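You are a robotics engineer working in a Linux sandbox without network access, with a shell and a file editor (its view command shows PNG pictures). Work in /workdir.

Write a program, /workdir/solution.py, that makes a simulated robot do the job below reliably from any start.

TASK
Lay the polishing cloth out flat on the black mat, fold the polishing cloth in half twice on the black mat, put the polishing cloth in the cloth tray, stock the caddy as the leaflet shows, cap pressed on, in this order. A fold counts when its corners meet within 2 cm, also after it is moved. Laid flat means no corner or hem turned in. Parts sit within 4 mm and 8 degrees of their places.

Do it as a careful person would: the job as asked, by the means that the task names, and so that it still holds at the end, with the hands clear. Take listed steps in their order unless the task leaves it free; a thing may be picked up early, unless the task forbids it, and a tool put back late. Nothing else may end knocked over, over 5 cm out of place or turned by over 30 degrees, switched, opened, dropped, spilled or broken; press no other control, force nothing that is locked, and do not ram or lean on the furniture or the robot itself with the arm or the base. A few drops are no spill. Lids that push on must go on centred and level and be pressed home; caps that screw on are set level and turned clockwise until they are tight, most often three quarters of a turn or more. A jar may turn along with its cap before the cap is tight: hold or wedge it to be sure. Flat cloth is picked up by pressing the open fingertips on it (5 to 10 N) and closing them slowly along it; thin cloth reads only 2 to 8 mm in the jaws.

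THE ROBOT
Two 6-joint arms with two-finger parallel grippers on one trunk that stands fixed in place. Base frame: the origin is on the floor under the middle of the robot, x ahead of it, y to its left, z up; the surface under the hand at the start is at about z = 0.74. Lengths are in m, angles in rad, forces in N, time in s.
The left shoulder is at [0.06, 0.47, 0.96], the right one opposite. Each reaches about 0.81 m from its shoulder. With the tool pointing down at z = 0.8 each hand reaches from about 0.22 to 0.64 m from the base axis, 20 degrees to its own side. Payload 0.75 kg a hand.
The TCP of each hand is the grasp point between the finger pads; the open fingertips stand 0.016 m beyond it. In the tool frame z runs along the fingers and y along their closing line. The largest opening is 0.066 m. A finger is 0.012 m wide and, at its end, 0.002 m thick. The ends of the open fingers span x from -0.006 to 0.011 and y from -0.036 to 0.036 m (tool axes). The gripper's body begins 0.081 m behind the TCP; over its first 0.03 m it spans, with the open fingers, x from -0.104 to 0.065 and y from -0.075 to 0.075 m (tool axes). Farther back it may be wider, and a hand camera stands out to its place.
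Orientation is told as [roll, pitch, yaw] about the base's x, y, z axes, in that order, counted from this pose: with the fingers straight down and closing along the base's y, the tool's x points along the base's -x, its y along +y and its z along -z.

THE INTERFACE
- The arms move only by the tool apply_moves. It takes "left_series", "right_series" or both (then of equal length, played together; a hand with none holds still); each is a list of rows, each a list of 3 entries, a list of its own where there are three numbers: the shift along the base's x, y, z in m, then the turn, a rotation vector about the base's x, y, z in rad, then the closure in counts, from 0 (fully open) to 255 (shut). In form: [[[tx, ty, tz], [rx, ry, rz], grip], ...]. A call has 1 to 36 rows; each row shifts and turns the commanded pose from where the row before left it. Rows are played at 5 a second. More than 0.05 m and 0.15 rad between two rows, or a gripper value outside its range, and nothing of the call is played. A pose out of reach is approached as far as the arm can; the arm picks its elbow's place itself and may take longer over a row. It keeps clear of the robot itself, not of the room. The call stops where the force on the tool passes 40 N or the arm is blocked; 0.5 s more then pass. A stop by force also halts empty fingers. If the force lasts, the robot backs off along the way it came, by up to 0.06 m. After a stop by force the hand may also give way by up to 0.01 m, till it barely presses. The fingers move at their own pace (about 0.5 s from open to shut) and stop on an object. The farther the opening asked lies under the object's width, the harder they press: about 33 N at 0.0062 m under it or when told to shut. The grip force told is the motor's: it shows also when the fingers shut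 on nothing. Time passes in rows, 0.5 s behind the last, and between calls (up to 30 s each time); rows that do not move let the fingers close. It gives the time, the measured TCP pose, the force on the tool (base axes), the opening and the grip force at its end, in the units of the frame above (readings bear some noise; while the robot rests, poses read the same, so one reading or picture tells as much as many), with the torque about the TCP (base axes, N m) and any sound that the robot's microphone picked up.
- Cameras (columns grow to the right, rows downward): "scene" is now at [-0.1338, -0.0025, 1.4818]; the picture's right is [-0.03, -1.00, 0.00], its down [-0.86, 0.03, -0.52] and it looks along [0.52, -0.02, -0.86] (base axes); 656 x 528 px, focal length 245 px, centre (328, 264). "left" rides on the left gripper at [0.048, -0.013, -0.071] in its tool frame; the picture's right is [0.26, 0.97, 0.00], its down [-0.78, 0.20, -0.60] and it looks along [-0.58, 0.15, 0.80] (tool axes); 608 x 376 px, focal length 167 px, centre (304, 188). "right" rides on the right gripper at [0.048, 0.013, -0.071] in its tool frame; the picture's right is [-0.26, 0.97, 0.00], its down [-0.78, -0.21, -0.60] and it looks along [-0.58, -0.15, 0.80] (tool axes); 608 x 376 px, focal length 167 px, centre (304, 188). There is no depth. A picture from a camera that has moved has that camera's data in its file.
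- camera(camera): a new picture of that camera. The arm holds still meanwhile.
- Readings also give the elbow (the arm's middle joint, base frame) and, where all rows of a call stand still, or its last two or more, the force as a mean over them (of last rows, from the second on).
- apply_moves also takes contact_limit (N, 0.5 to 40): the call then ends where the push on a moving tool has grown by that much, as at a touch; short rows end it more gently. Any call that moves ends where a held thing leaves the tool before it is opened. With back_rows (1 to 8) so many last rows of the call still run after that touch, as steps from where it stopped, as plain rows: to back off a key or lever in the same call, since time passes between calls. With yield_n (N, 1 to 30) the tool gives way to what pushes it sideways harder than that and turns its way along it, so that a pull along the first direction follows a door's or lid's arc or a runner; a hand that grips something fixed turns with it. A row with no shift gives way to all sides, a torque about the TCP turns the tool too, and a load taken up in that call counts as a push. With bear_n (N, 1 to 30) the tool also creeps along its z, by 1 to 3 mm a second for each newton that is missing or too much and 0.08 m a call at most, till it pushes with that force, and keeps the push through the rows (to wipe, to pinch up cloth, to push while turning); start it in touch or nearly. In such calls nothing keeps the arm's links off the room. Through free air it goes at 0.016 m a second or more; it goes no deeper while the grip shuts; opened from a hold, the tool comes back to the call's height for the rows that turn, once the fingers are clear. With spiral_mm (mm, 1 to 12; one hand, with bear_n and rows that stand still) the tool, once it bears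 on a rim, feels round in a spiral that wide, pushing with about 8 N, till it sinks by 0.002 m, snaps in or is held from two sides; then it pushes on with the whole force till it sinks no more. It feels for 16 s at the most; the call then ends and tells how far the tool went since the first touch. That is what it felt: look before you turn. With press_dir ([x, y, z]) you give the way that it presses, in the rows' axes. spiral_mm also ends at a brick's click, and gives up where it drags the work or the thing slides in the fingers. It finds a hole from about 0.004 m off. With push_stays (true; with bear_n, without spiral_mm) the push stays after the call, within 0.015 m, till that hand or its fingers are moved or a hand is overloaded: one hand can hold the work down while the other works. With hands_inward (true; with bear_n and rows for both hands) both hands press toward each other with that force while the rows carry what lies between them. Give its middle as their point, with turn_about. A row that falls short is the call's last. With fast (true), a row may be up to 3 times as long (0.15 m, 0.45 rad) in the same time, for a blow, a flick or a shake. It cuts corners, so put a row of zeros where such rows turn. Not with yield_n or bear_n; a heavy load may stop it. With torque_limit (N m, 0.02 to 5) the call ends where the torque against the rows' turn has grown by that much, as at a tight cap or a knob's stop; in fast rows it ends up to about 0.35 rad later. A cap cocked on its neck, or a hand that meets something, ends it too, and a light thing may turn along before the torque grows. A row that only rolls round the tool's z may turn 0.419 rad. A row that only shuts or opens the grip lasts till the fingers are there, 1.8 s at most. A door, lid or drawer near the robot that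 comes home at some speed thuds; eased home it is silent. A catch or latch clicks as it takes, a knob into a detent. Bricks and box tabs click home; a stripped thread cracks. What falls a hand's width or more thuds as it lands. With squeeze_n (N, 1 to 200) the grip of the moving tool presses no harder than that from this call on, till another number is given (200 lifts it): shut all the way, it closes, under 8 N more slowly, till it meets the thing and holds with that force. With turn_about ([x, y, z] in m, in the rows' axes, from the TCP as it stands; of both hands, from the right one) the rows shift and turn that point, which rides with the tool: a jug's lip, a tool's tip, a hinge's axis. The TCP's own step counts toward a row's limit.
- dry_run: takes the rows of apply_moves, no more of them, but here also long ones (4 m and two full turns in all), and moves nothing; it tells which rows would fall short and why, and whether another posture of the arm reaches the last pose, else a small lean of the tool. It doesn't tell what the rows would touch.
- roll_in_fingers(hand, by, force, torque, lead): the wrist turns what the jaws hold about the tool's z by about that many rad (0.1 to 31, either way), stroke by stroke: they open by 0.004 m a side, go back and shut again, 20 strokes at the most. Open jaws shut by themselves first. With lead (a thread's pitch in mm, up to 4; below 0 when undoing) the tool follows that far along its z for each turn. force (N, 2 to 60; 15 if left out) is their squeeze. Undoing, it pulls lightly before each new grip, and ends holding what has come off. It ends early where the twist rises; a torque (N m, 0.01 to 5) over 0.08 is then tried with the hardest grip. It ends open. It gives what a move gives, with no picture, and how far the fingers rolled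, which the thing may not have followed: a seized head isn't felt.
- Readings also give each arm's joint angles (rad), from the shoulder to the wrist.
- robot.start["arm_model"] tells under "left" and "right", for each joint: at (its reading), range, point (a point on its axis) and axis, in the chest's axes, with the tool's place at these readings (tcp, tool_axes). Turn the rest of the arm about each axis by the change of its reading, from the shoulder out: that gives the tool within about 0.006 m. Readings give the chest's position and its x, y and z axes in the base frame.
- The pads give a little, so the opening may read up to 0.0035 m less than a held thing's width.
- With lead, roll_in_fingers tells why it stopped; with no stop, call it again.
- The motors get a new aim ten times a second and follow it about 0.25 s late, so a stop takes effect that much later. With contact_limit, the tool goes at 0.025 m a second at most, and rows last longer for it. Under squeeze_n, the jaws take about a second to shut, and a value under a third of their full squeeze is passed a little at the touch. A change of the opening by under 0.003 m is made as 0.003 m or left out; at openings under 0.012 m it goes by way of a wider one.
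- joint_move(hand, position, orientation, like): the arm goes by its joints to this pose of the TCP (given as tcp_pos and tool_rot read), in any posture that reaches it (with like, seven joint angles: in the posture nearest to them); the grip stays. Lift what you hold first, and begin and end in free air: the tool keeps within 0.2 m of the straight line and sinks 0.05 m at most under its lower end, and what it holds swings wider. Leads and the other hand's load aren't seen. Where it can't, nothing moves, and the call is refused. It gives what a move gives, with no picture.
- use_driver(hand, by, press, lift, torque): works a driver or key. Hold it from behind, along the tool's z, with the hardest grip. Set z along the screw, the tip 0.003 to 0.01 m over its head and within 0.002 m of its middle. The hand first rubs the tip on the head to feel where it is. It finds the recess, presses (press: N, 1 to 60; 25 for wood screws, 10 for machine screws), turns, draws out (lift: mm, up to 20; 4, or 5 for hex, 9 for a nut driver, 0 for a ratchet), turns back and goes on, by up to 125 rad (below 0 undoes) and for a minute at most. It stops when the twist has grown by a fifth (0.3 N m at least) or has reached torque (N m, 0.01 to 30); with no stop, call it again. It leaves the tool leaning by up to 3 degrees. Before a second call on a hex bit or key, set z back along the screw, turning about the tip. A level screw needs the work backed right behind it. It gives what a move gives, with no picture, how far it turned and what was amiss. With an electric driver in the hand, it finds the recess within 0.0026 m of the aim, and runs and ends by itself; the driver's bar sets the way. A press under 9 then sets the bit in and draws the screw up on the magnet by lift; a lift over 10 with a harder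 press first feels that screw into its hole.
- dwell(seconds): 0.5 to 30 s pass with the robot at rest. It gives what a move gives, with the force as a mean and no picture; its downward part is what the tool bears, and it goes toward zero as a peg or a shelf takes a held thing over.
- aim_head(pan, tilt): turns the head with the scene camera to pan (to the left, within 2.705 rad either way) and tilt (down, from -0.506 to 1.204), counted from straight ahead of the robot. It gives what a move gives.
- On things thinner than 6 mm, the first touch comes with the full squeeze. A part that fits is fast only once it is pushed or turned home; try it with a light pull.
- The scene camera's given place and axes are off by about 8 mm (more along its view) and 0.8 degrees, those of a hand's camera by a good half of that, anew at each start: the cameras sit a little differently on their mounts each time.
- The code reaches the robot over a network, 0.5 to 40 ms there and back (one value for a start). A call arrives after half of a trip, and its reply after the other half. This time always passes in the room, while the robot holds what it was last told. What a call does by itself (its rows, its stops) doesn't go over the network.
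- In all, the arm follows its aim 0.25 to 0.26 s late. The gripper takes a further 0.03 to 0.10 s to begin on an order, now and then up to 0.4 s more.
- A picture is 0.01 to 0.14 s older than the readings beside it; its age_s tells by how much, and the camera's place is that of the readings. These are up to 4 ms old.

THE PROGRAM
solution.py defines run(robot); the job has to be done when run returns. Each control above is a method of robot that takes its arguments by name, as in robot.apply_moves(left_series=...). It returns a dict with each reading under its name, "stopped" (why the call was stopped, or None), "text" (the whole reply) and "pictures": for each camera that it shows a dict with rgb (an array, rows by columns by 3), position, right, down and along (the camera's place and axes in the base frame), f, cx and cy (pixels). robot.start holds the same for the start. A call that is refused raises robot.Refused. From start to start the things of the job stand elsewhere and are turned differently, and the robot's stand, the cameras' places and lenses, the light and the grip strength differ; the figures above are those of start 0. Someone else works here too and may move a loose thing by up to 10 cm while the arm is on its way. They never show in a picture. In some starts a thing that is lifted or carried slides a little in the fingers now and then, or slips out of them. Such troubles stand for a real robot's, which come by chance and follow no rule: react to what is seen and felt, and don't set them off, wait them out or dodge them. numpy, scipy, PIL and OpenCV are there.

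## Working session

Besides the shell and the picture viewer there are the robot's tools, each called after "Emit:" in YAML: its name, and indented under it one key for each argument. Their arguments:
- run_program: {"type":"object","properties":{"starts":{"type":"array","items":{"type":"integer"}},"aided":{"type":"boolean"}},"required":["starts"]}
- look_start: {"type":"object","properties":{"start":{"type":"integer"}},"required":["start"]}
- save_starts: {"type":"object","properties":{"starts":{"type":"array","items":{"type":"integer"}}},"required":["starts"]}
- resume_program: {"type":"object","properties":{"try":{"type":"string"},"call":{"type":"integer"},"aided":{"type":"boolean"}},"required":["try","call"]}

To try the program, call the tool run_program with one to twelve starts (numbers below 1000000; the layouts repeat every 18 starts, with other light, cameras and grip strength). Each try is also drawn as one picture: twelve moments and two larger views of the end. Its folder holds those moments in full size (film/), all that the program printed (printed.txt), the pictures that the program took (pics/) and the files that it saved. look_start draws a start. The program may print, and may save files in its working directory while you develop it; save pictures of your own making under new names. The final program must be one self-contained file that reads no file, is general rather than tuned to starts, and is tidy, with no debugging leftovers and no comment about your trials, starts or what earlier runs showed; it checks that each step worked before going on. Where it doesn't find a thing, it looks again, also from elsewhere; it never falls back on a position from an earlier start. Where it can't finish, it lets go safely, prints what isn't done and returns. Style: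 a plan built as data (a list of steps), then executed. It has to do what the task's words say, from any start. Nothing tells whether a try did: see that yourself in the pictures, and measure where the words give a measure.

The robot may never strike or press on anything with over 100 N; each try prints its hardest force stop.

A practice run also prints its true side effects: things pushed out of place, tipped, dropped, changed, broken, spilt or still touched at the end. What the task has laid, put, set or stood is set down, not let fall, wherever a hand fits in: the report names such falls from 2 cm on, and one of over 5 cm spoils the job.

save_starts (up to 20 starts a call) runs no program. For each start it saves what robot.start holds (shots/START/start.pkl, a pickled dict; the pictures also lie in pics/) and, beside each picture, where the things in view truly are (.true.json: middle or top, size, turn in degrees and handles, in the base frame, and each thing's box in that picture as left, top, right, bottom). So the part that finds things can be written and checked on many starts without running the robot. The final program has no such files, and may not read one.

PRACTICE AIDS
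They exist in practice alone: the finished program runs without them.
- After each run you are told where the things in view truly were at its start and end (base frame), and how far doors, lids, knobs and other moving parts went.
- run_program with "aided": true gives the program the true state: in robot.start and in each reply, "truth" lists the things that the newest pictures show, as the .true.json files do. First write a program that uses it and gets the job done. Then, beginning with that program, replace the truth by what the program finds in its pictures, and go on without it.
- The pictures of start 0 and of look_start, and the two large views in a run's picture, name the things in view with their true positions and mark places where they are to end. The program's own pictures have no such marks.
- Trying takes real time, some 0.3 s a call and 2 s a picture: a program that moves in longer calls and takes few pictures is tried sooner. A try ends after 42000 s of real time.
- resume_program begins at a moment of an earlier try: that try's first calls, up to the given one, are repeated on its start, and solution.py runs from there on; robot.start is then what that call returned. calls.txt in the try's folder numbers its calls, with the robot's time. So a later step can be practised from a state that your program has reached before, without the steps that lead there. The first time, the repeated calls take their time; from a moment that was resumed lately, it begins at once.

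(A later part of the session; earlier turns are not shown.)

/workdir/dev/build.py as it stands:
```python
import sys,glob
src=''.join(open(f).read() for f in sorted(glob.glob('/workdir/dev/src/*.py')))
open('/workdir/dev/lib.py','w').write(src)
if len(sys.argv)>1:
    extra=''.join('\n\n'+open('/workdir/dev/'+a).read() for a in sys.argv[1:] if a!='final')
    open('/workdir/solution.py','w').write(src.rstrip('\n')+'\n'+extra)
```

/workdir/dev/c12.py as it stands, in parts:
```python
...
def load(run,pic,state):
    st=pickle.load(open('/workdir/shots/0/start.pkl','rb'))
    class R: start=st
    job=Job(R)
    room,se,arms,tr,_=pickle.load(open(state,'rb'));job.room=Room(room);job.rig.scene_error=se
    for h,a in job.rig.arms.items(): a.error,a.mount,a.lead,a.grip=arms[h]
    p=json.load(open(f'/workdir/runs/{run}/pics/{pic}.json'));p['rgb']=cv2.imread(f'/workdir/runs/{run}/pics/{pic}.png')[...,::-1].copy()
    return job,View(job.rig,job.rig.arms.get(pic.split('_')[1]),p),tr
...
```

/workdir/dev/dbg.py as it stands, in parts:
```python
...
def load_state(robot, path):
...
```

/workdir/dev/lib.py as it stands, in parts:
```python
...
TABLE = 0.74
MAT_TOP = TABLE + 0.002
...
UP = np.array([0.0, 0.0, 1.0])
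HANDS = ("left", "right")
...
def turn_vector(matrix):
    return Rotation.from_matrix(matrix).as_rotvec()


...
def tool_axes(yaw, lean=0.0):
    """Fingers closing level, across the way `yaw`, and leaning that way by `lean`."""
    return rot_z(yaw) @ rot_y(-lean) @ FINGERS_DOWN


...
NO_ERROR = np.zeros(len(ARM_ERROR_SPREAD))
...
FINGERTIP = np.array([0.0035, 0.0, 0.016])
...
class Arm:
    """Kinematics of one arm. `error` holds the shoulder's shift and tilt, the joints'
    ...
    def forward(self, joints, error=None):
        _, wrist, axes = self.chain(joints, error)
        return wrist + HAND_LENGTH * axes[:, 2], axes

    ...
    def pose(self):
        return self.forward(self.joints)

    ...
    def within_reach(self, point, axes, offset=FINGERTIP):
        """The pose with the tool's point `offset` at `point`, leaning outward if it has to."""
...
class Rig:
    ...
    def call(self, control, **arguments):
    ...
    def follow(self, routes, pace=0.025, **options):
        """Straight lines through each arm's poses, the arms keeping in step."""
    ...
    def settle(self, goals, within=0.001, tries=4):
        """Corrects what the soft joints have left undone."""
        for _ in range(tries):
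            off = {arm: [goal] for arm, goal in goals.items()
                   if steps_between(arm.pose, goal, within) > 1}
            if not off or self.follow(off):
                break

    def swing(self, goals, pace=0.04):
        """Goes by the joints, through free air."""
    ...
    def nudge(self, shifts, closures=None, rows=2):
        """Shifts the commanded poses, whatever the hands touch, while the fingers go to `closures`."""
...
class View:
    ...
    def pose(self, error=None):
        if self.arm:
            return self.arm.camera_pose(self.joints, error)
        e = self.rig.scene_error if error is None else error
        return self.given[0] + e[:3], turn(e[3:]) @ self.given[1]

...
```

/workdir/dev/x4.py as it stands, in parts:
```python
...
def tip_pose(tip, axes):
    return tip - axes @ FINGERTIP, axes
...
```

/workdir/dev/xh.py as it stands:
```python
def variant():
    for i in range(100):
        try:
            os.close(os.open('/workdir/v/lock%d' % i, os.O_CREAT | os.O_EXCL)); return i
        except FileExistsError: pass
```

Emit:
run_program:
  starts: [2,3,6,9,12,13]
  aided: true

```text
start 2: the program ran to its end; ended at 263 s after 155 calls; force stops 1, the hardest at 52 N; side effects: lens cloth is still touched; picture: runs/012_start2/film.png
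truly, at the start (base frame, m): polishing cloth middle [0.363, 0.294, 0.754], its own corners [[0.311, 0.366, 0.741], [0.277, 0.201, 0.745], [0.458, 0.208, 0.755], [0.456, 0.375, 0.741]], 37% lying open; black mat top [0.455, -0.05, 0.742], turned -90.0 degrees; cloth tray top [0.396, -0.436, 0.744], turned -90.0 degrees; cleaning caddy middle [0.557, 0.181, 0.757], turned -103.0 degrees; dropper bottle middle [0.67, -0.318, 0.78], turned 177.0 degrees; dust blower middle [0.609, -0.573, 0.797], turned 76.0 degrees; swab tube middle [0.404, -0.581, 0.78], turned -71.0 degrees; dropper cap middle [0.636, -0.372, 0.75], turned -178.0 degrees; cloth tray middle [0.396, -0.436, 0.752], turned -90.0 degrees
truly, at the end (base frame, m): polishing cloth middle [0.493, -0.067, 0.747], its own corners [[0.548, 0.089, 0.749], [0.508, -0.201, 0.753], [0.385, -0.217, 0.743], [0.375, 0.075, 0.743]], 68% lying open; black mat top [0.455, -0.05, 0.742], turned -90.0 degrees; cloth tray top [0.396, -0.436, 0.744], turned -90.0 degrees; cleaning caddy middle [0.55, 0.181, 0.757], turned -95.0 degrees; dropper bottle middle [0.67, -0.318, 0.78], turned 177.0 degrees; swab tube middle [0.404, -0.581, 0.78], turned -71.0 degrees; dropper cap middle [0.636, -0.372, 0.75], turned -178.0 degrees; leaflet middle [0.783, 0.201, 0.873], turned -84.0 degrees; cloth tray middle [0.396, -0.436, 0.752], turned -90.0 degrees
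variant 1
look 37 no 0 open 0.37 0.78 edges [145, 169, 181, 168] 0.0329
  pinch [('l', 0.0038, [5, -4, 12], np.float64(-0.0))]
look 52 no 0 open 0.64 0.772 edges [248, 238, 174, 295] 0.0555
  pinch [('l', 0.0, [-8, -8, 2], np.float64(-0.0)), ('r', 0.0024, [-2, 7, 4], np.float64(-0.0))]
   [call 67 stopped: stopped in row 7 (left hand): the force on the tool passed its limit at 52 N (the readings are from after the stop); the commanded pose is now the mea]
  pinch [('l', 0.0, [-6, -13, 8], np.float64(-0.0))]
  pinch [('l', 0.0, [-5, -9, 2], np.float64(-0.0))]
Laying the cloth out again: the fingers did not pick the cloth up
look 81 no 0 open 0.65 0.772 edges [253, 242, 173, 296] 0.0560
  pinch [('l', 0.0024, [4, 7, 2], np.float64(-0.0)), ('r', 0.0, [-1, -1, 6], np.float64(0.1))]
  pinch [('r', 0.0, [2, 4, 4], np.float64(0.1))]
  pinch [('r', 0.0024, [0, 3, 5], np.float64(0.1))]
look 114 no 1 open 0.8 0.768 edges [258, 301, 200, 260] 0.0689
   [call 122 stopped: stopped in row 3 (right hand): the held thing left the tool; the commanded pose is now the measured one]
  pinch [('l', 0.0024, [-4, 1, 3], np.float64(-0.0)), ('r', 0.0, [1, 4, 6], np.float64(-0.0))]
  pinch [('r', 0.0018, [2, 4, 6], np.float64(-0.0))]
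look 140 no 0 open 0.68 0.765 edges [133, 275, 101, 285] 0.0609
   [call 147 stopped: stopped in row 6 (left hand): the held thing left the tool; the commanded pose is now the measured one]
  pinch [('l', 0.0035, [2, -4, 8], np.float64(0.5)), ('r', 0.0095, [-3, 7, 9], np.float64(0.4))]
ERR Failed('the cloth does not lie flat') ['main:1063', 'lay_flat:953']

start 3: the program ran to its end; ended at 255 s after 143 calls; force stops 0; side effects: lens cloth is still touched; picture: runs/012_start3/film.png
truly, at the start (base frame, m): polishing cloth middle [0.396, 0.272, 0.743], its own corners [[0.224, 0.409, 0.741], [0.261, 0.109, 0.743], [0.56, 0.15, 0.751], [0.527, 0.436, 0.741]], 100% lying open; black mat top [0.455, -0.05, 0.742], turned -90.0 degrees; cloth tray top [0.388, -0.415, 0.744], turned -90.0 degrees; cleaning caddy middle [0.555, 0.283, 0.756], turned -100.0 degrees; dropper bottle middle [0.709, -0.347, 0.78], turned -117.0 degrees; dust blower middle [0.411, -0.589, 0.797], turned 131.0 degrees; swab tube middle [0.656, -0.523, 0.78], turned -160.0 degrees; dropper cap middle [0.55, -0.29, 0.75], turned 29.0 degrees; cloth tray middle [0.388, -0.415, 0.752], turned -90.0 degrees
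truly, at the end (base frame, m): polishing cloth middle [0.514, -0.048, 0.746], its own corners [[0.418, 0.113, 0.745], [0.419, -0.186, 0.743], [0.556, -0.187, 0.743], [0.565, 0.088, 0.76]], 71% lying open; black mat top [0.455, -0.05, 0.742], turned -90.0 degrees; cloth tray top [0.388, -0.415, 0.744], turned -90.0 degrees; cleaning caddy middle [0.555, 0.283, 0.756], turned -100.0 degrees; dropper bottle middle [0.709, -0.347, 0.78], turned -117.0 degrees; dust blower middle [0.411, -0.589, 0.797], turned 131.0 degrees; swab tube middle [0.656, -0.523, 0.78], turned -160.0 degrees; dropper cap middle [0.55, -0.29, 0.75], turned 29.0 degrees; leaflet middle [0.833, 0.198, 0.873], turned -92.0 degrees; cloth tray middle [0.388, -0.415, 0.752], turned -90.0 degrees
variant 2
look 37 flat 0 open 1.0 0.779 edges [304, 302, 302, 288] 0.0920
  pinch [('r', 0.0023, [1, 2, 9], np.float64(-0.7))]
look 51 no 1 open 0.83 0.763 edges [215, 298, 268, 302] 0.0723
  pinch [('l', 0.0, [0, -3, 3], np.float64(0.2)), ('r', 0.0025, [0, 4, 5], np.float64(0.1))]
  pinch [('l', 0.0023, [-3, -8, 3], np.float64(0.2))]
look 76 no 1 open 0.95 0.762 edges [278, 302, 262, 289] 0.0807
  pinch [('l', 0.0, [-1, 1, 5], np.float64(0.5)), ('r', 0.0023, [-2, -2, 5], np.float64(0.1))]
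  pinch [('l', 0.0089, [-6, -9, 4], np.float64(0.5))]
look 102 no 1 open 0.99 0.757 edges [286, 302, 294, 250] 0.0867
  pinch [('l', 0.0, [-1, -2, 6], np.float64(-0.0)), ('r', 0.0023, [-1, -2, 7], np.float64(-0.0))]
  pinch [('l', 0.0027, [-4, -10, 5], np.float64(-0.0))]
look 128 no 1 open 0.82 0.767 edges [170, 286, 204, 268] 0.0712
  pinch [('l', 0.0023, [-7, -8, 3], np.float64(-0.0)), ('r', 0.0025, [-5, 10, 9], np.float64(-0.0))]
ERR Failed('the cloth does not lie flat') ['main:1063', 'lay_flat:953']

start 6: the program ran to its end; ended at 229 s after 127 calls; force stops 0; side effects: lens cloth is still touched; picture: runs/012_start6/film.png
truly, at the start (base frame, m): polishing cloth middle [0.333, 0.284, 0.739], its own corners [[0.195, 0.444, 0.712], [0.194, 0.141, 0.707], [0.476, 0.131, 0.744], [0.481, 0.433, 0.741]], 100% lying open; black mat top [0.455, -0.05, 0.742], turned -90.0 degrees; cloth tray top [0.365, -0.395, 0.744], turned -90.0 degrees; cleaning caddy middle [0.591, 0.314, 0.756], turned 40.0 degrees; dropper bottle middle [0.611, -0.399, 0.78], turned -141.0 degrees; dust blower middle [0.501, -0.579, 0.797], turned -57.0 degrees; swab tube middle [0.602, -0.299, 0.78], turned -66.0 degrees; dropper cap middle [0.647, -0.464, 0.75], turned -48.0 degrees; cloth tray middle [0.365, -0.395, 0.752], turned -90.0 degrees
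truly, at the end (base frame, m): polishing cloth middle [0.482, -0.036, 0.745], its own corners [[0.358, 0.13, 0.743], [0.372, -0.128, 0.743], [0.542, -0.193, 0.747], [0.539, 0.094, 0.746]], 78% lying open; black mat top [0.455, -0.05, 0.742], turned -90.0 degrees; cloth tray top [0.365, -0.395, 0.744], turned -90.0 degrees; cleaning caddy middle [0.591, 0.314, 0.756], turned 40.0 degrees; dropper bottle middle [0.611, -0.399, 0.78], turned -141.0 degrees; dust blower middle [0.501, -0.579, 0.797], turned -57.0 degrees; swab tube middle [0.602, -0.299, 0.78], turned -66.0 degrees; leaflet middle [0.849, 0.119, 0.873], turned -87.0 degrees; cloth tray middle [0.365, -0.395, 0.752], turned -90.0 degrees
variant 0
look 37 no 0 open 1.0 0.744 edges [288, 303, 285, 302] 0.0792
  pinch [('r', 0.002, [0, 5, 7], np.float64(0.7))]
look 52 no 1 open 0.99 0.76 edges [304, 303, 271, 303] 0.0865
  pinch [('l', 0.0023, [-1, 0, 4], np.float64(-0.0)), ('r', 0.0, [0, 1, 10], np.float64(-0.0))]
  pinch [('r', 0.002, [1, 9, 6], np.float64(-0.0))]
look 78 no 1 open 0.86 0.758 edges [209, 275, 181, 302] 0.0757
  pinch [('l', 0.0023, [-7, -11, 2], np.float64(-0.0)), ('r', 0.0055, [-8, 14, 4], np.float64(-0.0))]
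look 95 no 1 open 0.73 0.763 edges [143, 284, 115, 294] 0.0621
   [call 102 stopped: stopped in row 6 (left hand): the held thing left the tool; the commanded pose is now the measured one]
  pinch [('l', 0.0035, [-6, -17, 8], np.float64(0.3)), ('r', 0.0023, [-1, 12, 13], np.float64(0.3))]
look 113 no 1 open 0.83 0.76 edges [215, 261, 170, 281] 0.0721
   [call 119 stopped: stopped in row 6 (right hand): the held thing left the tool; the commanded pose is now the measured one]
  pinch [('l', 0.0027, [-5, -12, 11], np.float64(0.5)), ('r', 0.002, [0, 10, 7], np.float64(0.1))]
ERR Failed('the cloth does not lie flat') ['main:1063', 'lay_flat:953']

start 9: the program ran to its end; ended at 196 s after 124 calls; force stops 3, the hardest at 45 N; side effects: none; picture: runs/012_start9/film.png
truly, at the start (base frame, m): polishing cloth middle [0.35, 0.335, 0.74], its own corners [[0.223, 0.517, 0.741], [0.19, 0.22, 0.706], [0.468, 0.161, 0.743], [0.521, 0.458, 0.741]], 100% lying open; black mat top [0.455, -0.05, 0.742], turned -90.0 degrees; cloth tray top [0.394, -0.402, 0.744], turned -95.0 degrees; cleaning caddy middle [0.578, 0.24, 0.756], turned -138.0 degrees; dropper bottle middle [0.579, -0.333, 0.78], turned -178.0 degrees; dust blower middle [0.579, -0.467, 0.797], turned 62.0 degrees; swab tube middle [0.652, -0.556, 0.78], turned -134.0 degrees; dropper cap middle [0.582, -0.547, 0.75], turned -125.0 degrees; cloth tray middle [0.394, -0.402, 0.752], turned -95.0 degrees
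truly, at the end (base frame, m): polishing cloth middle [0.396, -0.094, 0.754], its own corners [[0.329, -0.017, 0.746], [0.322, -0.06, 0.747], [0.311, -0.048, 0.743], [0.312, -0.058, 0.744]], 25% lying open; black mat top [0.455, -0.05, 0.742], turned -90.0 degrees; cloth tray top [0.394, -0.402, 0.744], turned -95.0 degrees; cleaning caddy middle [0.578, 0.245, 0.756], turned -139.0 degrees; dropper bottle middle [0.579, -0.333, 0.78], turned -178.0 degrees; dust blower middle [0.579, -0.467, 0.797], turned 62.0 degrees; swab tube middle [0.652, -0.556, 0.78], turned -134.0 degrees; dropper cap middle [0.582, -0.547, 0.75], turned -125.0 degrees; cloth tray middle [0.394, -0.402, 0.752], turned -95.0 degrees
variant 5
look 37 no 0 open 1.0 0.743 edges [304, 301, 287, 302] 0.0860
  pinch [('l', 0.0021, [-1, -1, 2], np.float64(-0.0))]
look 50 no 0 open 0.86 0.771 edges [229, 234, 250, 299] 0.0752
   [call 57 stopped: stopped in row 4 (left hand): the force on the tool passed its limit at 44 N (the readings are from after the stop); the commanded pose is now the mea]
  pinch [('l', 0.0, [-1, 10, 12], np.float64(-0.0)), ('r', 0.0, [0, 0, 8], np.float64(0.2))]
   [call 65 stopped: stopped in row 4 (left hand): the force on the tool passed its limit at 45 N (the readings are from after the stop); the commanded pose is now the mea]
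  pinch [('l', 0.0, [2, 11, 16], np.float64(-0.0)), ('r', 0.0025, [1, 0, 9], np.float64(0.2))]
   [call 73 stopped: stopped in row 1 (left hand): the force on the tool passed its limit at 43 N (the readings are from after the stop); the commanded pose is now the mea]
  pinch [('l', 0.0019, [-5, 0, 18], np.float64(-0.0))]
look 84 flat 1 open 1.0 0.756 edges [297, 303, 299, 283] 0.0878
  pinch [('l', 0.0, [0, 0, 6], 0.3), ('r', 0.0021, [3, 3, 6], 0.3)]
  pinch [('l', 0.0021, [2, -2, 4], 0.3)]
fold1 108 0.55 0.763 [[13, -38, 0], [-33, -44, 0]]
   [165, 335] -0.01
  pinch [('r', 0.0036, [-1, 1, 4], 0)]
fold2 124 0.25 0.781 [[-7, -43, 1], [-18, -31, -3], [-11, 12, -4], [-17, -41, -2], [-10, 2, -3], [1, -10, 1]]
   [176, 162]

start 12: the program ran to its end; ended at 182 s after 110 calls; force stops 0; side effects: none; picture: runs/012_start12/film.png
truly, at the start (base frame, m): polishing cloth middle [0.349, 0.283, 0.74], its own corners [[0.189, 0.424, 0.716], [0.208, 0.123, 0.741], [0.51, 0.147, 0.742], [0.481, 0.448, 0.741]], 100% lying open; black mat top [0.455, -0.1, 0.742], turned -90.0 degrees; cloth tray top [0.368, -0.452, 0.744], turned -88.0 degrees; cleaning caddy middle [0.593, 0.322, 0.756], turned -171.0 degrees; dropper bottle middle [0.646, -0.459, 0.78], turned 123.0 degrees; dust blower middle [0.528, -0.578, 0.797], turned 176.0 degrees; swab tube middle [0.45, -0.627, 0.78], turned -31.0 degrees; cloth tray middle [0.368, -0.452, 0.752], turned -88.0 degrees
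truly, at the end (base frame, m): polishing cloth middle [0.403, -0.121, 0.758], its own corners [[0.372, -0.067, 0.752], [0.351, -0.1, 0.747], [0.398, -0.226, 0.746], [0.339, 0.005, 0.743]], 25% lying open; cloth tray top [0.368, -0.452, 0.744], turned -88.0 degrees; cleaning caddy middle [0.593, 0.322, 0.756], turned -171.0 degrees; dropper bottle middle [0.646, -0.459, 0.78], turned 123.0 degrees; dust blower middle [0.528, -0.578, 0.797], turned 176.0 degrees; swab tube middle [0.45, -0.627, 0.78], turned -31.0 degrees; dropper cap middle [0.686, -0.524, 0.75], turned -96.0 degrees; cloth tray middle [0.368, -0.452, 0.752], turned -88.0 degrees
variant 3
look 37 no 0 open 1.0 0.744 edges [294, 303, 303, 302] 0.0849
  pinch [('r', 0.0022, [-1, 2, 7], np.float64(0.7))]
look 52 no 1 open 0.98 0.765 edges [304, 303, 265, 302] 0.0855
  pinch [('l', 0.0025, [0, -1, 6], np.float64(0.6)), ('r', 0.0, [-2, 0, 5], np.float64(-0.0))]
  pinch [('r', 0.0022, [0, 7, 3], np.float64(-0.0))]
look 78 flat 1 open 1.0 0.752 edges [299, 303, 293, 287] 0.0868
  pinch [('l', 0.0025, [-1, -4, 5], 0.3), ('r', 0.0021, [0, 0, 5], 0.3)]
fold1 94 0.53 0.77 [[28, -27, 4], [-21, -33, 0]]
   [167, 330] 0.03
  pinch [('r', 0.0099, [0, 0, 3], 0)]
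fold2 110 0.25 0.8 [[-21, -33, -5], [-33, 72, -9]]
   [129, 239]

start 13: the program ran to its end; ended at 239 s after 132 calls; force stops 0; side effects: lens cloth is still touched; picture: runs/012_start13/film.png
truly, at the start (base frame, m): polishing cloth middle [0.355, 0.367, 0.74], its own corners [[0.24, 0.557, 0.741], [0.191, 0.264, 0.702], [0.462, 0.185, 0.742], [0.533, 0.479, 0.741]], 100% lying open; black mat top [0.455, -0.05, 0.742], turned -90.0 degrees; cloth tray top [0.408, -0.308, 0.745], turned 87.0 degrees; cleaning caddy middle [0.537, 0.284, 0.756], turned -101.0 degrees; dropper bottle middle [0.512, -0.464, 0.78], turned 158.0 degrees; dust blower middle [0.656, -0.552, 0.797], turned 6.0 degrees; swab tube middle [0.441, -0.505, 0.78], turned -87.0 degrees; dropper cap middle [0.684, -0.435, 0.75], turned 91.0 degrees; cloth tray middle [0.408, -0.308, 0.753], turned 87.0 degrees
truly, at the end (base frame, m): polishing cloth middle [0.488, -0.021, 0.745], its own corners [[0.35, 0.124, 0.743], [0.524, 0.138, 0.745], [0.532, -0.159, 0.754], [0.375, -0.149, 0.746]], 74% lying open; black mat top [0.455, -0.05, 0.742], turned -90.0 degrees; cloth tray top [0.408, -0.308, 0.745], turned 87.0 degrees; cleaning caddy middle [0.537, 0.284, 0.756], turned -101.0 degrees; dropper bottle middle [0.512, -0.464, 0.78], turned 158.0 degrees; dust blower middle [0.656, -0.552, 0.797], turned 6.0 degrees; swab tube middle [0.441, -0.505, 0.78], turned -87.0 degrees; dropper cap middle [0.684, -0.435, 0.75], turned 91.0 degrees; cloth tray middle [0.408, -0.308, 0.753], turned 87.0 degrees; leaflet middle [0.814, 0.087, 0.873], turned -91.0 degrees
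variant 4
look 37 no 0 open 1.0 0.743 edges [303, 300, 285, 302] 0.0864
  pinch [('l', 0.0024, [0, -1, 2], np.float64(-0.0))]
look 52 no 0 open 0.86 0.769 edges [208, 301, 285, 300] 0.0745
  pinch [('l', 0.0, [-3, 2, 4], np.float64(-0.0)), ('r', 0.002, [1, 2, 4], np.float64(-0.0))]
  pinch [('l', 0.0024, [6, 4, 2], np.float64(-0.0))]
look 78 no 1 open 0.81 0.757 edges [301, 190, 296, 183] 0.0712
  pinch [('l', 0.0027, [-1, -4, 5], np.float64(0.4)), ('r', 0.0065, [0, 3, 6], np.float64(0.3))]
look 96 no 1 open 0.79 0.758 edges [300, 181, 278, 169] 0.0696
  pinch [('l', 0.0, [-3, 1, 3], np.float64(-0.0)), ('r', 0.0024, [-2, -1, 4], np.float64(-0.0))]
  pinch [('l', 0.0031, [0, -3, 2], np.float64(-0.0))]
   [call 112 stopped: stopped in row 3 (left hand): the held thing left the tool; the commanded pose is now the measured one]
Laying the cloth out again: the cloth was lost on the way
look 117 no 0 open 0.74 0.771 edges [284, 182, 282, 122] 0.0649
  pinch [('l', 0.0027, [2, -3, 4], np.float64(0.3)), ('r', 0.0027, [-3, 5, 8], np.float64(0.1))]
ERR Failed('the cloth does not lie flat') ['main:1063', 'lay_flat:953']
```

```bash
cd /workdir
python3 dev/sheet.py 012_start6 42 1000 4 scene; cp v/a.png v/b.png; python3 dev/sheet.py 012_start9 42 1000 4 scene; python3 -c "
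import cv2,numpy as np
a,b=cv2.imread('/workdir/v/a.png'),cv2.imread('/workdir/v/b.png');cv2.imwrite('/workdir/v/a.png',cv2.resize(np.vstack([b,a]),None,fx=.9,fy=.9,interpolation=cv2.INTER_AREA))"
```

```text
9
8
```

View /workdir/v/a.png

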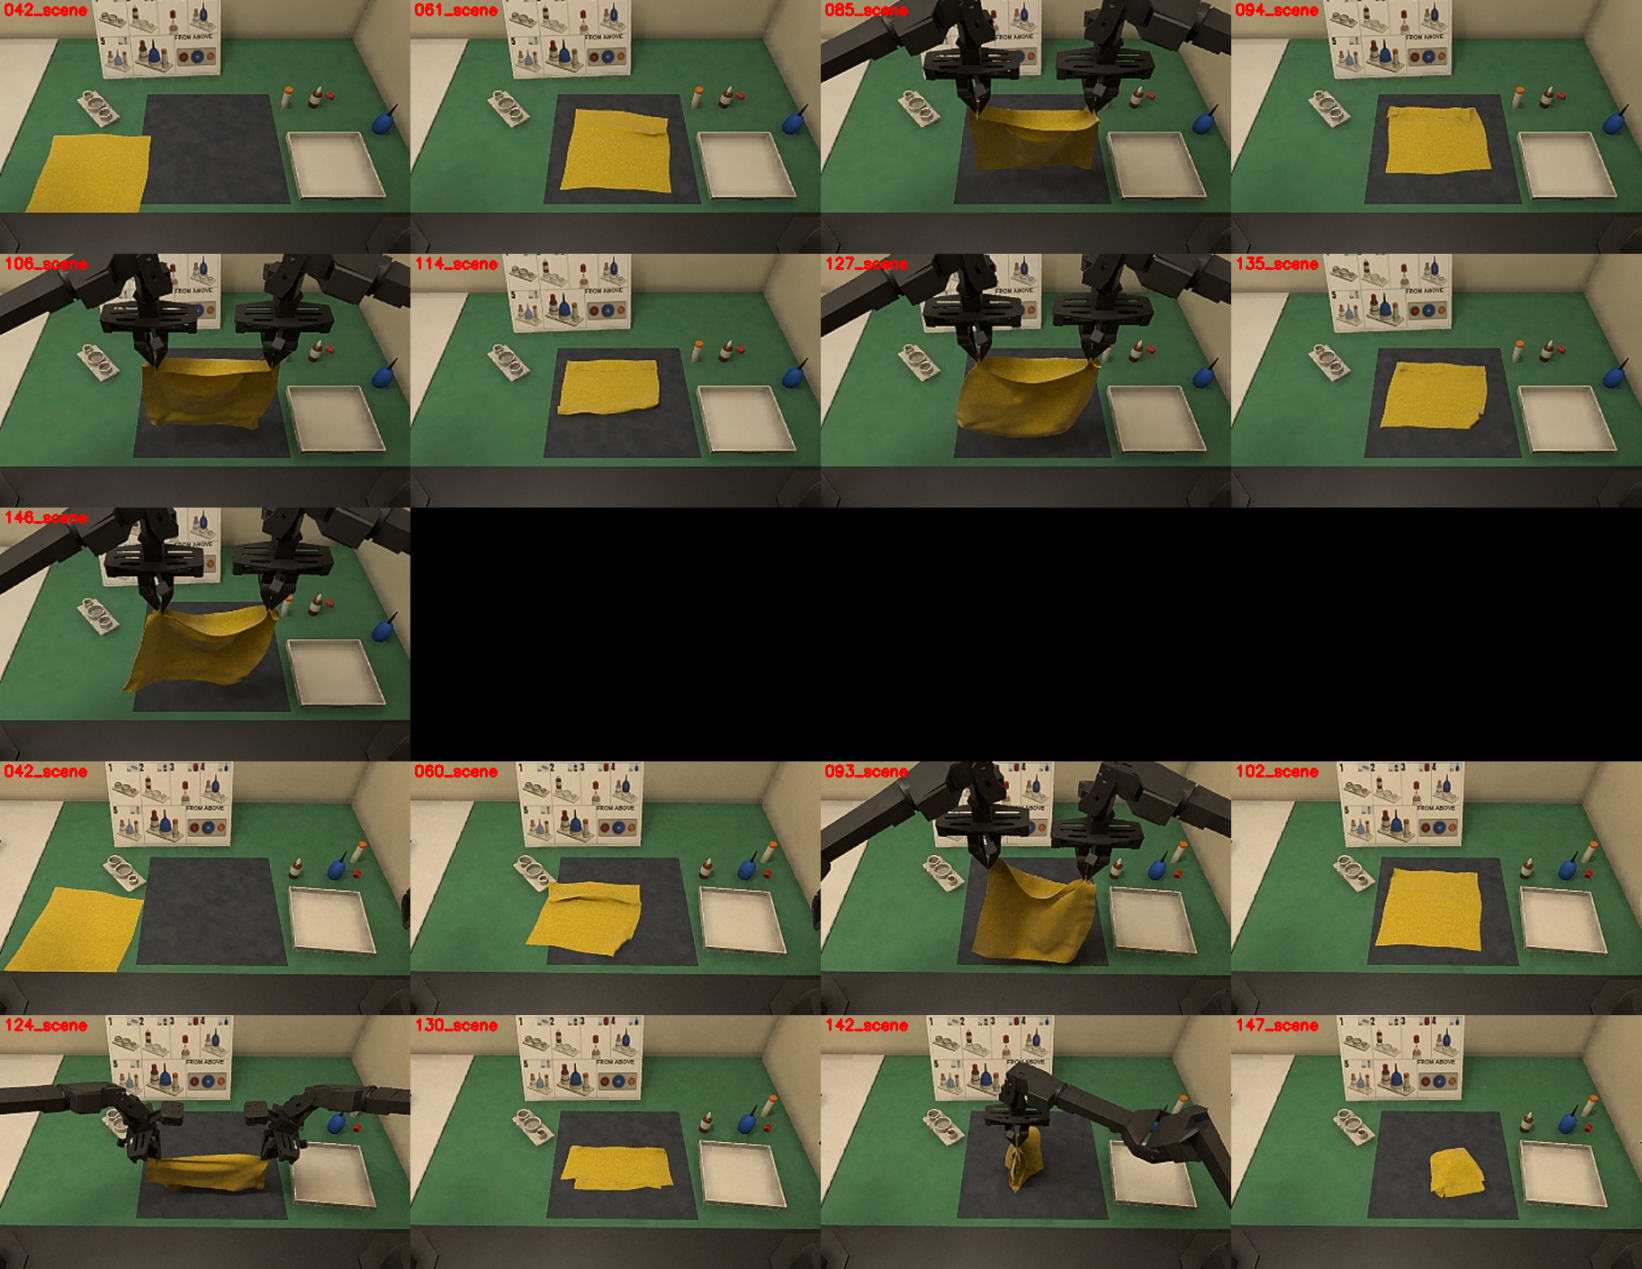

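```bash
cd /workdir; cat > dev/x8.py <<'E'
def jac(a, q):
    p, r = a.forward(q); p = p + r @ FINGERTIP
    out = []
    for d in 1e-5 * np.eye(6):
        p2, r2 = a.forward(q + d); out.append(np.r_[p2 + r2 @ FINGERTIP - p, turn_vector(r2 @ r.T)] / 1e-5)
    return np.stack(out, 1)
def main(robot):
    job = load_state(robot, '/workdir/runs/009_start5/state46.pkl'); rig = job.rig; L, R = rig.left, rig.right
    K = np.array([75, 150, 180, 30, 80, 20.]); log = {'left': [], 'right': []}
    for pl, pr, yaw, lean in (([.38, .30], [.36, -.22], .3, 0), ([.50, .20], [.52, -.235], 0.7, .5), ([.30, .22], [.28, -.22], 1.5, .2)):
        holds = {L: (np.array(pl + [TABLE]), tool_axes(-yaw, lean)), R: (np.array(pr + [MAT_TOP]), tool_axes(yaw, lean))}
        for arm in holds: arm.grip = 255
        rig.swing({arm: arm.within_reach(p + 0.07 * UP, axes) for arm, (p, axes) in holds.items()})
        low = {arm: tip_pose(p + .003 * UP, axes) for arm, (p, axes) in holds.items()}
        rig.follow({arm: [pose] for arm, pose in low.items()}, 0.018); rig.settle(low, 0.001, 3)
        q0 = {a: a.joints.copy() for a in holds}; cmd = {a: a.forward(a.joints + a.lead, NO_ERROR) for a in holds}
        for F in ([0, 0, -4], [0, 0, -8], [0, 0, -14], [3, 0, -14], [-3, 0, -14], [0, 3, -14], [0, -3, -14], [0, 0, -8], [0, 0, 0]):
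            series = {}; qc = {}
            for a in holds:
                qc[a] = q0[a] + a.lead + jac(a, q0[a])[:3].T @ np.array(F) / K; new = a.forward(qc[a], NO_ERROR)
                row = [((new[0] - cmd[a][0]) / 2).tolist(), (turn_vector(new[1] @ cmd[a][1].T) / 2).tolist(), 255]
                series[a.name + '_series'] = [row] * 2 + [[[0, 0, 0], [0, 0, 0], 255]] * 4; cmd[a] = new
            r = rig.call('apply_moves', **series)
            for a in holds: log[a.name].append((F, qc[a] - a.joints, a.joints.copy(), np.r_[r[a.name + '_contact_force'], r[a.name + '_torque']], a.tip - holds[a][0], turn_vector(a.pose[1] @ holds[a][1].T)))
        rig.nudge({a: .03 * UP for a in holds})
    pickle.dump(log, open('/workdir/v/stiff.pkl', 'wb'))
E
python3 dev/build.py dbg.py xh.py x8.py
cat > dev/c10.py <<'E'
import sys,pickle;sys.path.insert(0,'/workdir/dev')
from lib import *
np.set_printoptions(precision=1,suppress=True,linewidth=170)
st=pickle.load(open('/workdir/shots/5/start.pkl','rb'));log=pickle.load(open('/workdir/v/stiff.pkl','rb'))
for h in HANDS:
    a=Arm(h,st);D=[];T=[]
    for i,(F,dq,q,W,dp,dr) in enumerate(log[h]):
        p,r=a.forward(q)
        J=np.stack([np.r_[(a.forward(q+d)[0]-p),turn_vector(a.forward(q+d)[1]@r.T)]/1e-5 for d in 1e-5*np.eye(6)],1)
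        D.append(dq);T.append(-J.T@W)
        if i%9 in(1,2): print(h,F,W[:3],dp*1e3,np.degrees(dr))
    D,T=np.array(D).reshape(3,9,6),np.array(T).reshape(3,9,6);D=(D-D.mean(1,keepdims=True)).reshape(-1,6);T=(T-T.mean(1,keepdims=True)).reshape(-1,6)
    print('K',(D*T).sum(0)/(D*D).sum(0),'inv',(T*T).sum(0)/(D*T).sum(0),'dq sd',D.std(0)*1e3)
E
```

```text
(no output)
```

Emit:
resume_program:
  try: "009_start5"
  call: 46

```text
start 5: the program ran to its end; ended at 64 s after 2 calls; force stops 0; side effects: none; picture: runs/013_start5/film.png
truly, at the start (base frame, m): polishing cloth middle [0.409, 0.319, 0.741], its own corners [[0.254, 0.477, 0.741], [0.251, 0.175, 0.741], [0.555, 0.167, 0.742], [0.558, 0.467, 0.741]], 100% lying open; black mat top [0.455, -0.05, 0.742], turned -90.0 degrees; cloth tray top [0.38, -0.397, 0.744], turned -94.0 degrees; cleaning caddy middle [0.594, 0.324, 0.756], turned 98.0 degrees; dropper bottle middle [0.705, -0.269, 0.78], turned 14.0 degrees; dust blower middle [0.714, -0.375, 0.797], turned 174.0 degrees; swab tube middle [0.567, -0.531, 0.78], turned 108.0 degrees; dropper cap middle [0.612, -0.306, 0.75], turned 33.0 degrees; cloth tray middle [0.38, -0.397, 0.752], turned -94.0 degrees
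truly, at the end (base frame, m): polishing cloth middle [0.453, -0.028, 0.743], its own corners [[0.309, 0.137, 0.743], [0.297, -0.163, 0.743], [0.58, -0.189, 0.744], [0.607, 0.112, 0.743]], 100% lying open; black mat top [0.455, -0.05, 0.742], turned -90.0 degrees; cloth tray top [0.38, -0.397, 0.744], turned -94.0 degrees; cleaning caddy middle [0.594, 0.324, 0.756], turned 98.0 degrees; dropper bottle middle [0.705, -0.269, 0.78], turned 14.0 degrees; dust blower middle [0.714, -0.375, 0.797], turned 174.0 degrees; swab tube middle [0.567, -0.531, 0.78], turned 108.0 degrees; dropper cap middle [0.612, -0.306, 0.75], turned 33.0 degrees; cloth tray middle [0.38, -0.397, 0.752], turned -94.0 degrees
ERR NameError("name 'tip_pose' is not defined") ['main:1061']
```

```bash
cd /workdir; python3 dev/c10.py
```

```text
Traceback (most recent call last):
  File "/workdir/dev/c10.py", line 7, in <module>
    for i,(F,dq,q,W,dp,dr) in enumerate(log[h]):
          ^^^^^^^^^^^^^^^^
ValueError: not enough values to unpack (expected 6, got 3)
```

```bash
cd /workdir; cat >> dev/xh.py <<'E'
def tip_pose(tip, axes): return tip - axes @ FINGERTIP, axes
E
python3 dev/build.py dbg.py xh.py x8.py
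```

```text
(no output)
```

Emit:
resume_program:
  try: "009_start5"
  call: 46

```text
start 5: the program ran to its end; ended at 128 s after 46 calls; force stops 0; side effects: none; picture: runs/014_start5/film.png
truly, at the start (base frame, m): polishing cloth middle [0.409, 0.319, 0.741], its own corners [[0.254, 0.477, 0.741], [0.251, 0.175, 0.741], [0.555, 0.167, 0.742], [0.558, 0.467, 0.741]], 100% lying open; black mat top [0.455, -0.05, 0.742], turned -90.0 degrees; cloth tray top [0.38, -0.397, 0.744], turned -94.0 degrees; cleaning caddy middle [0.594, 0.324, 0.756], turned 98.0 degrees; dropper bottle middle [0.705, -0.269, 0.78], turned 14.0 degrees; dust blower middle [0.714, -0.375, 0.797], turned 174.0 degrees; swab tube middle [0.567, -0.531, 0.78], turned 108.0 degrees; dropper cap middle [0.612, -0.306, 0.75], turned 33.0 degrees; cloth tray middle [0.38, -0.397, 0.752], turned -94.0 degrees
truly, at the end (base frame, m): polishing cloth middle [0.453, -0.028, 0.743], its own corners [[0.309, 0.137, 0.743], [0.297, -0.163, 0.743], [0.58, -0.189, 0.744], [0.607, 0.112, 0.743]], 100% lying open; black mat top [0.455, -0.05, 0.742], turned -90.0 degrees; cloth tray top [0.38, -0.397, 0.744], turned -94.0 degrees; cleaning caddy middle [0.594, 0.324, 0.756], turned 98.0 degrees; dropper bottle middle [0.705, -0.269, 0.78], turned 14.0 degrees; dust blower middle [0.714, -0.375, 0.797], turned 174.0 degrees; swab tube middle [0.567, -0.531, 0.78], turned 108.0 degrees; dropper cap middle [0.612, -0.306, 0.75], turned 33.0 degrees; cloth tray middle [0.38, -0.397, 0.752], turned -94.0 degrees
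```

```bash
cd /workdir; python3 dev/c10.py
```

```text
left [0, 0, -8] [-0.6  0.2  8.4] [-0.5 -0.9  0.6] [-0.   0.  -0.3]
left [0, 0, -14] [-1.3  0.4 16.9] [-0.2 -0.7  0.5] [-0.   0.  -0.3]
left [0, 0, -8] [ 2.4 -0.1 14.1] [ 0.4 -0.6  3.3] [-0.2 -0.3 -0.3]
left [0, 0, -14] [ 1.8 -0.8 22.5] [ 0.6 -0.6  3.2] [-0.2 -0.5 -0.2]
left [0, 0, -8] [ 0.4 -0.1  0.9] [-1.4 -0.3  3.2] [ 0.   0.2 -0.4]
left [0, 0, -14] [-0.2 -1.4  8. ] [-2.   0.5  1.7] [ 0.2  0.3 -0.2]
K [ 76.  203.8 253.1  10.4  80.4   1.4] inv [ 95.5 214.1 265.6  53.5 102.7  21.2] dq sd [ 7.9 13.2  6.9  8.7  5.8  7.7]
right [0, 0, -8] [1.1 0.9 3. ] [-2.1 -2.2  0.7] [-0.2  0.1 -0.7]
right [0, 0, -14] [ 0.8  1.1 16. ] [-2.  -2.1  0.6] [-0.2  0.  -0.7]
right [0, 0, -8] [ 0.3  0.3 16.8] [0.7 1.3 3.5] [ 0.1 -0.2 -0.4]
right [0, 0, -14] [ 1.3  0.6 24.5] [0.9 1.3 3.4] [ 0.1 -0.3 -0.2]
right [0, 0, -8] [1.9 2.6 2.3] [-0.1 -1.8  2.1] [-0.  -0.1 -0.4]
right [0, 0, -14] [ 2.6  2.8 10.7] [-0.1 -1.8  2. ] [-0.  -0.1 -0.3]
K [ 86.7 192.  264.2  20.2  93.9  -0.7] inv [ 98.3 204.  279.8  42.2 112.7 -80. ] dq sd [ 7.9 13.8  6.8  7.2  5.2  6.1]
```

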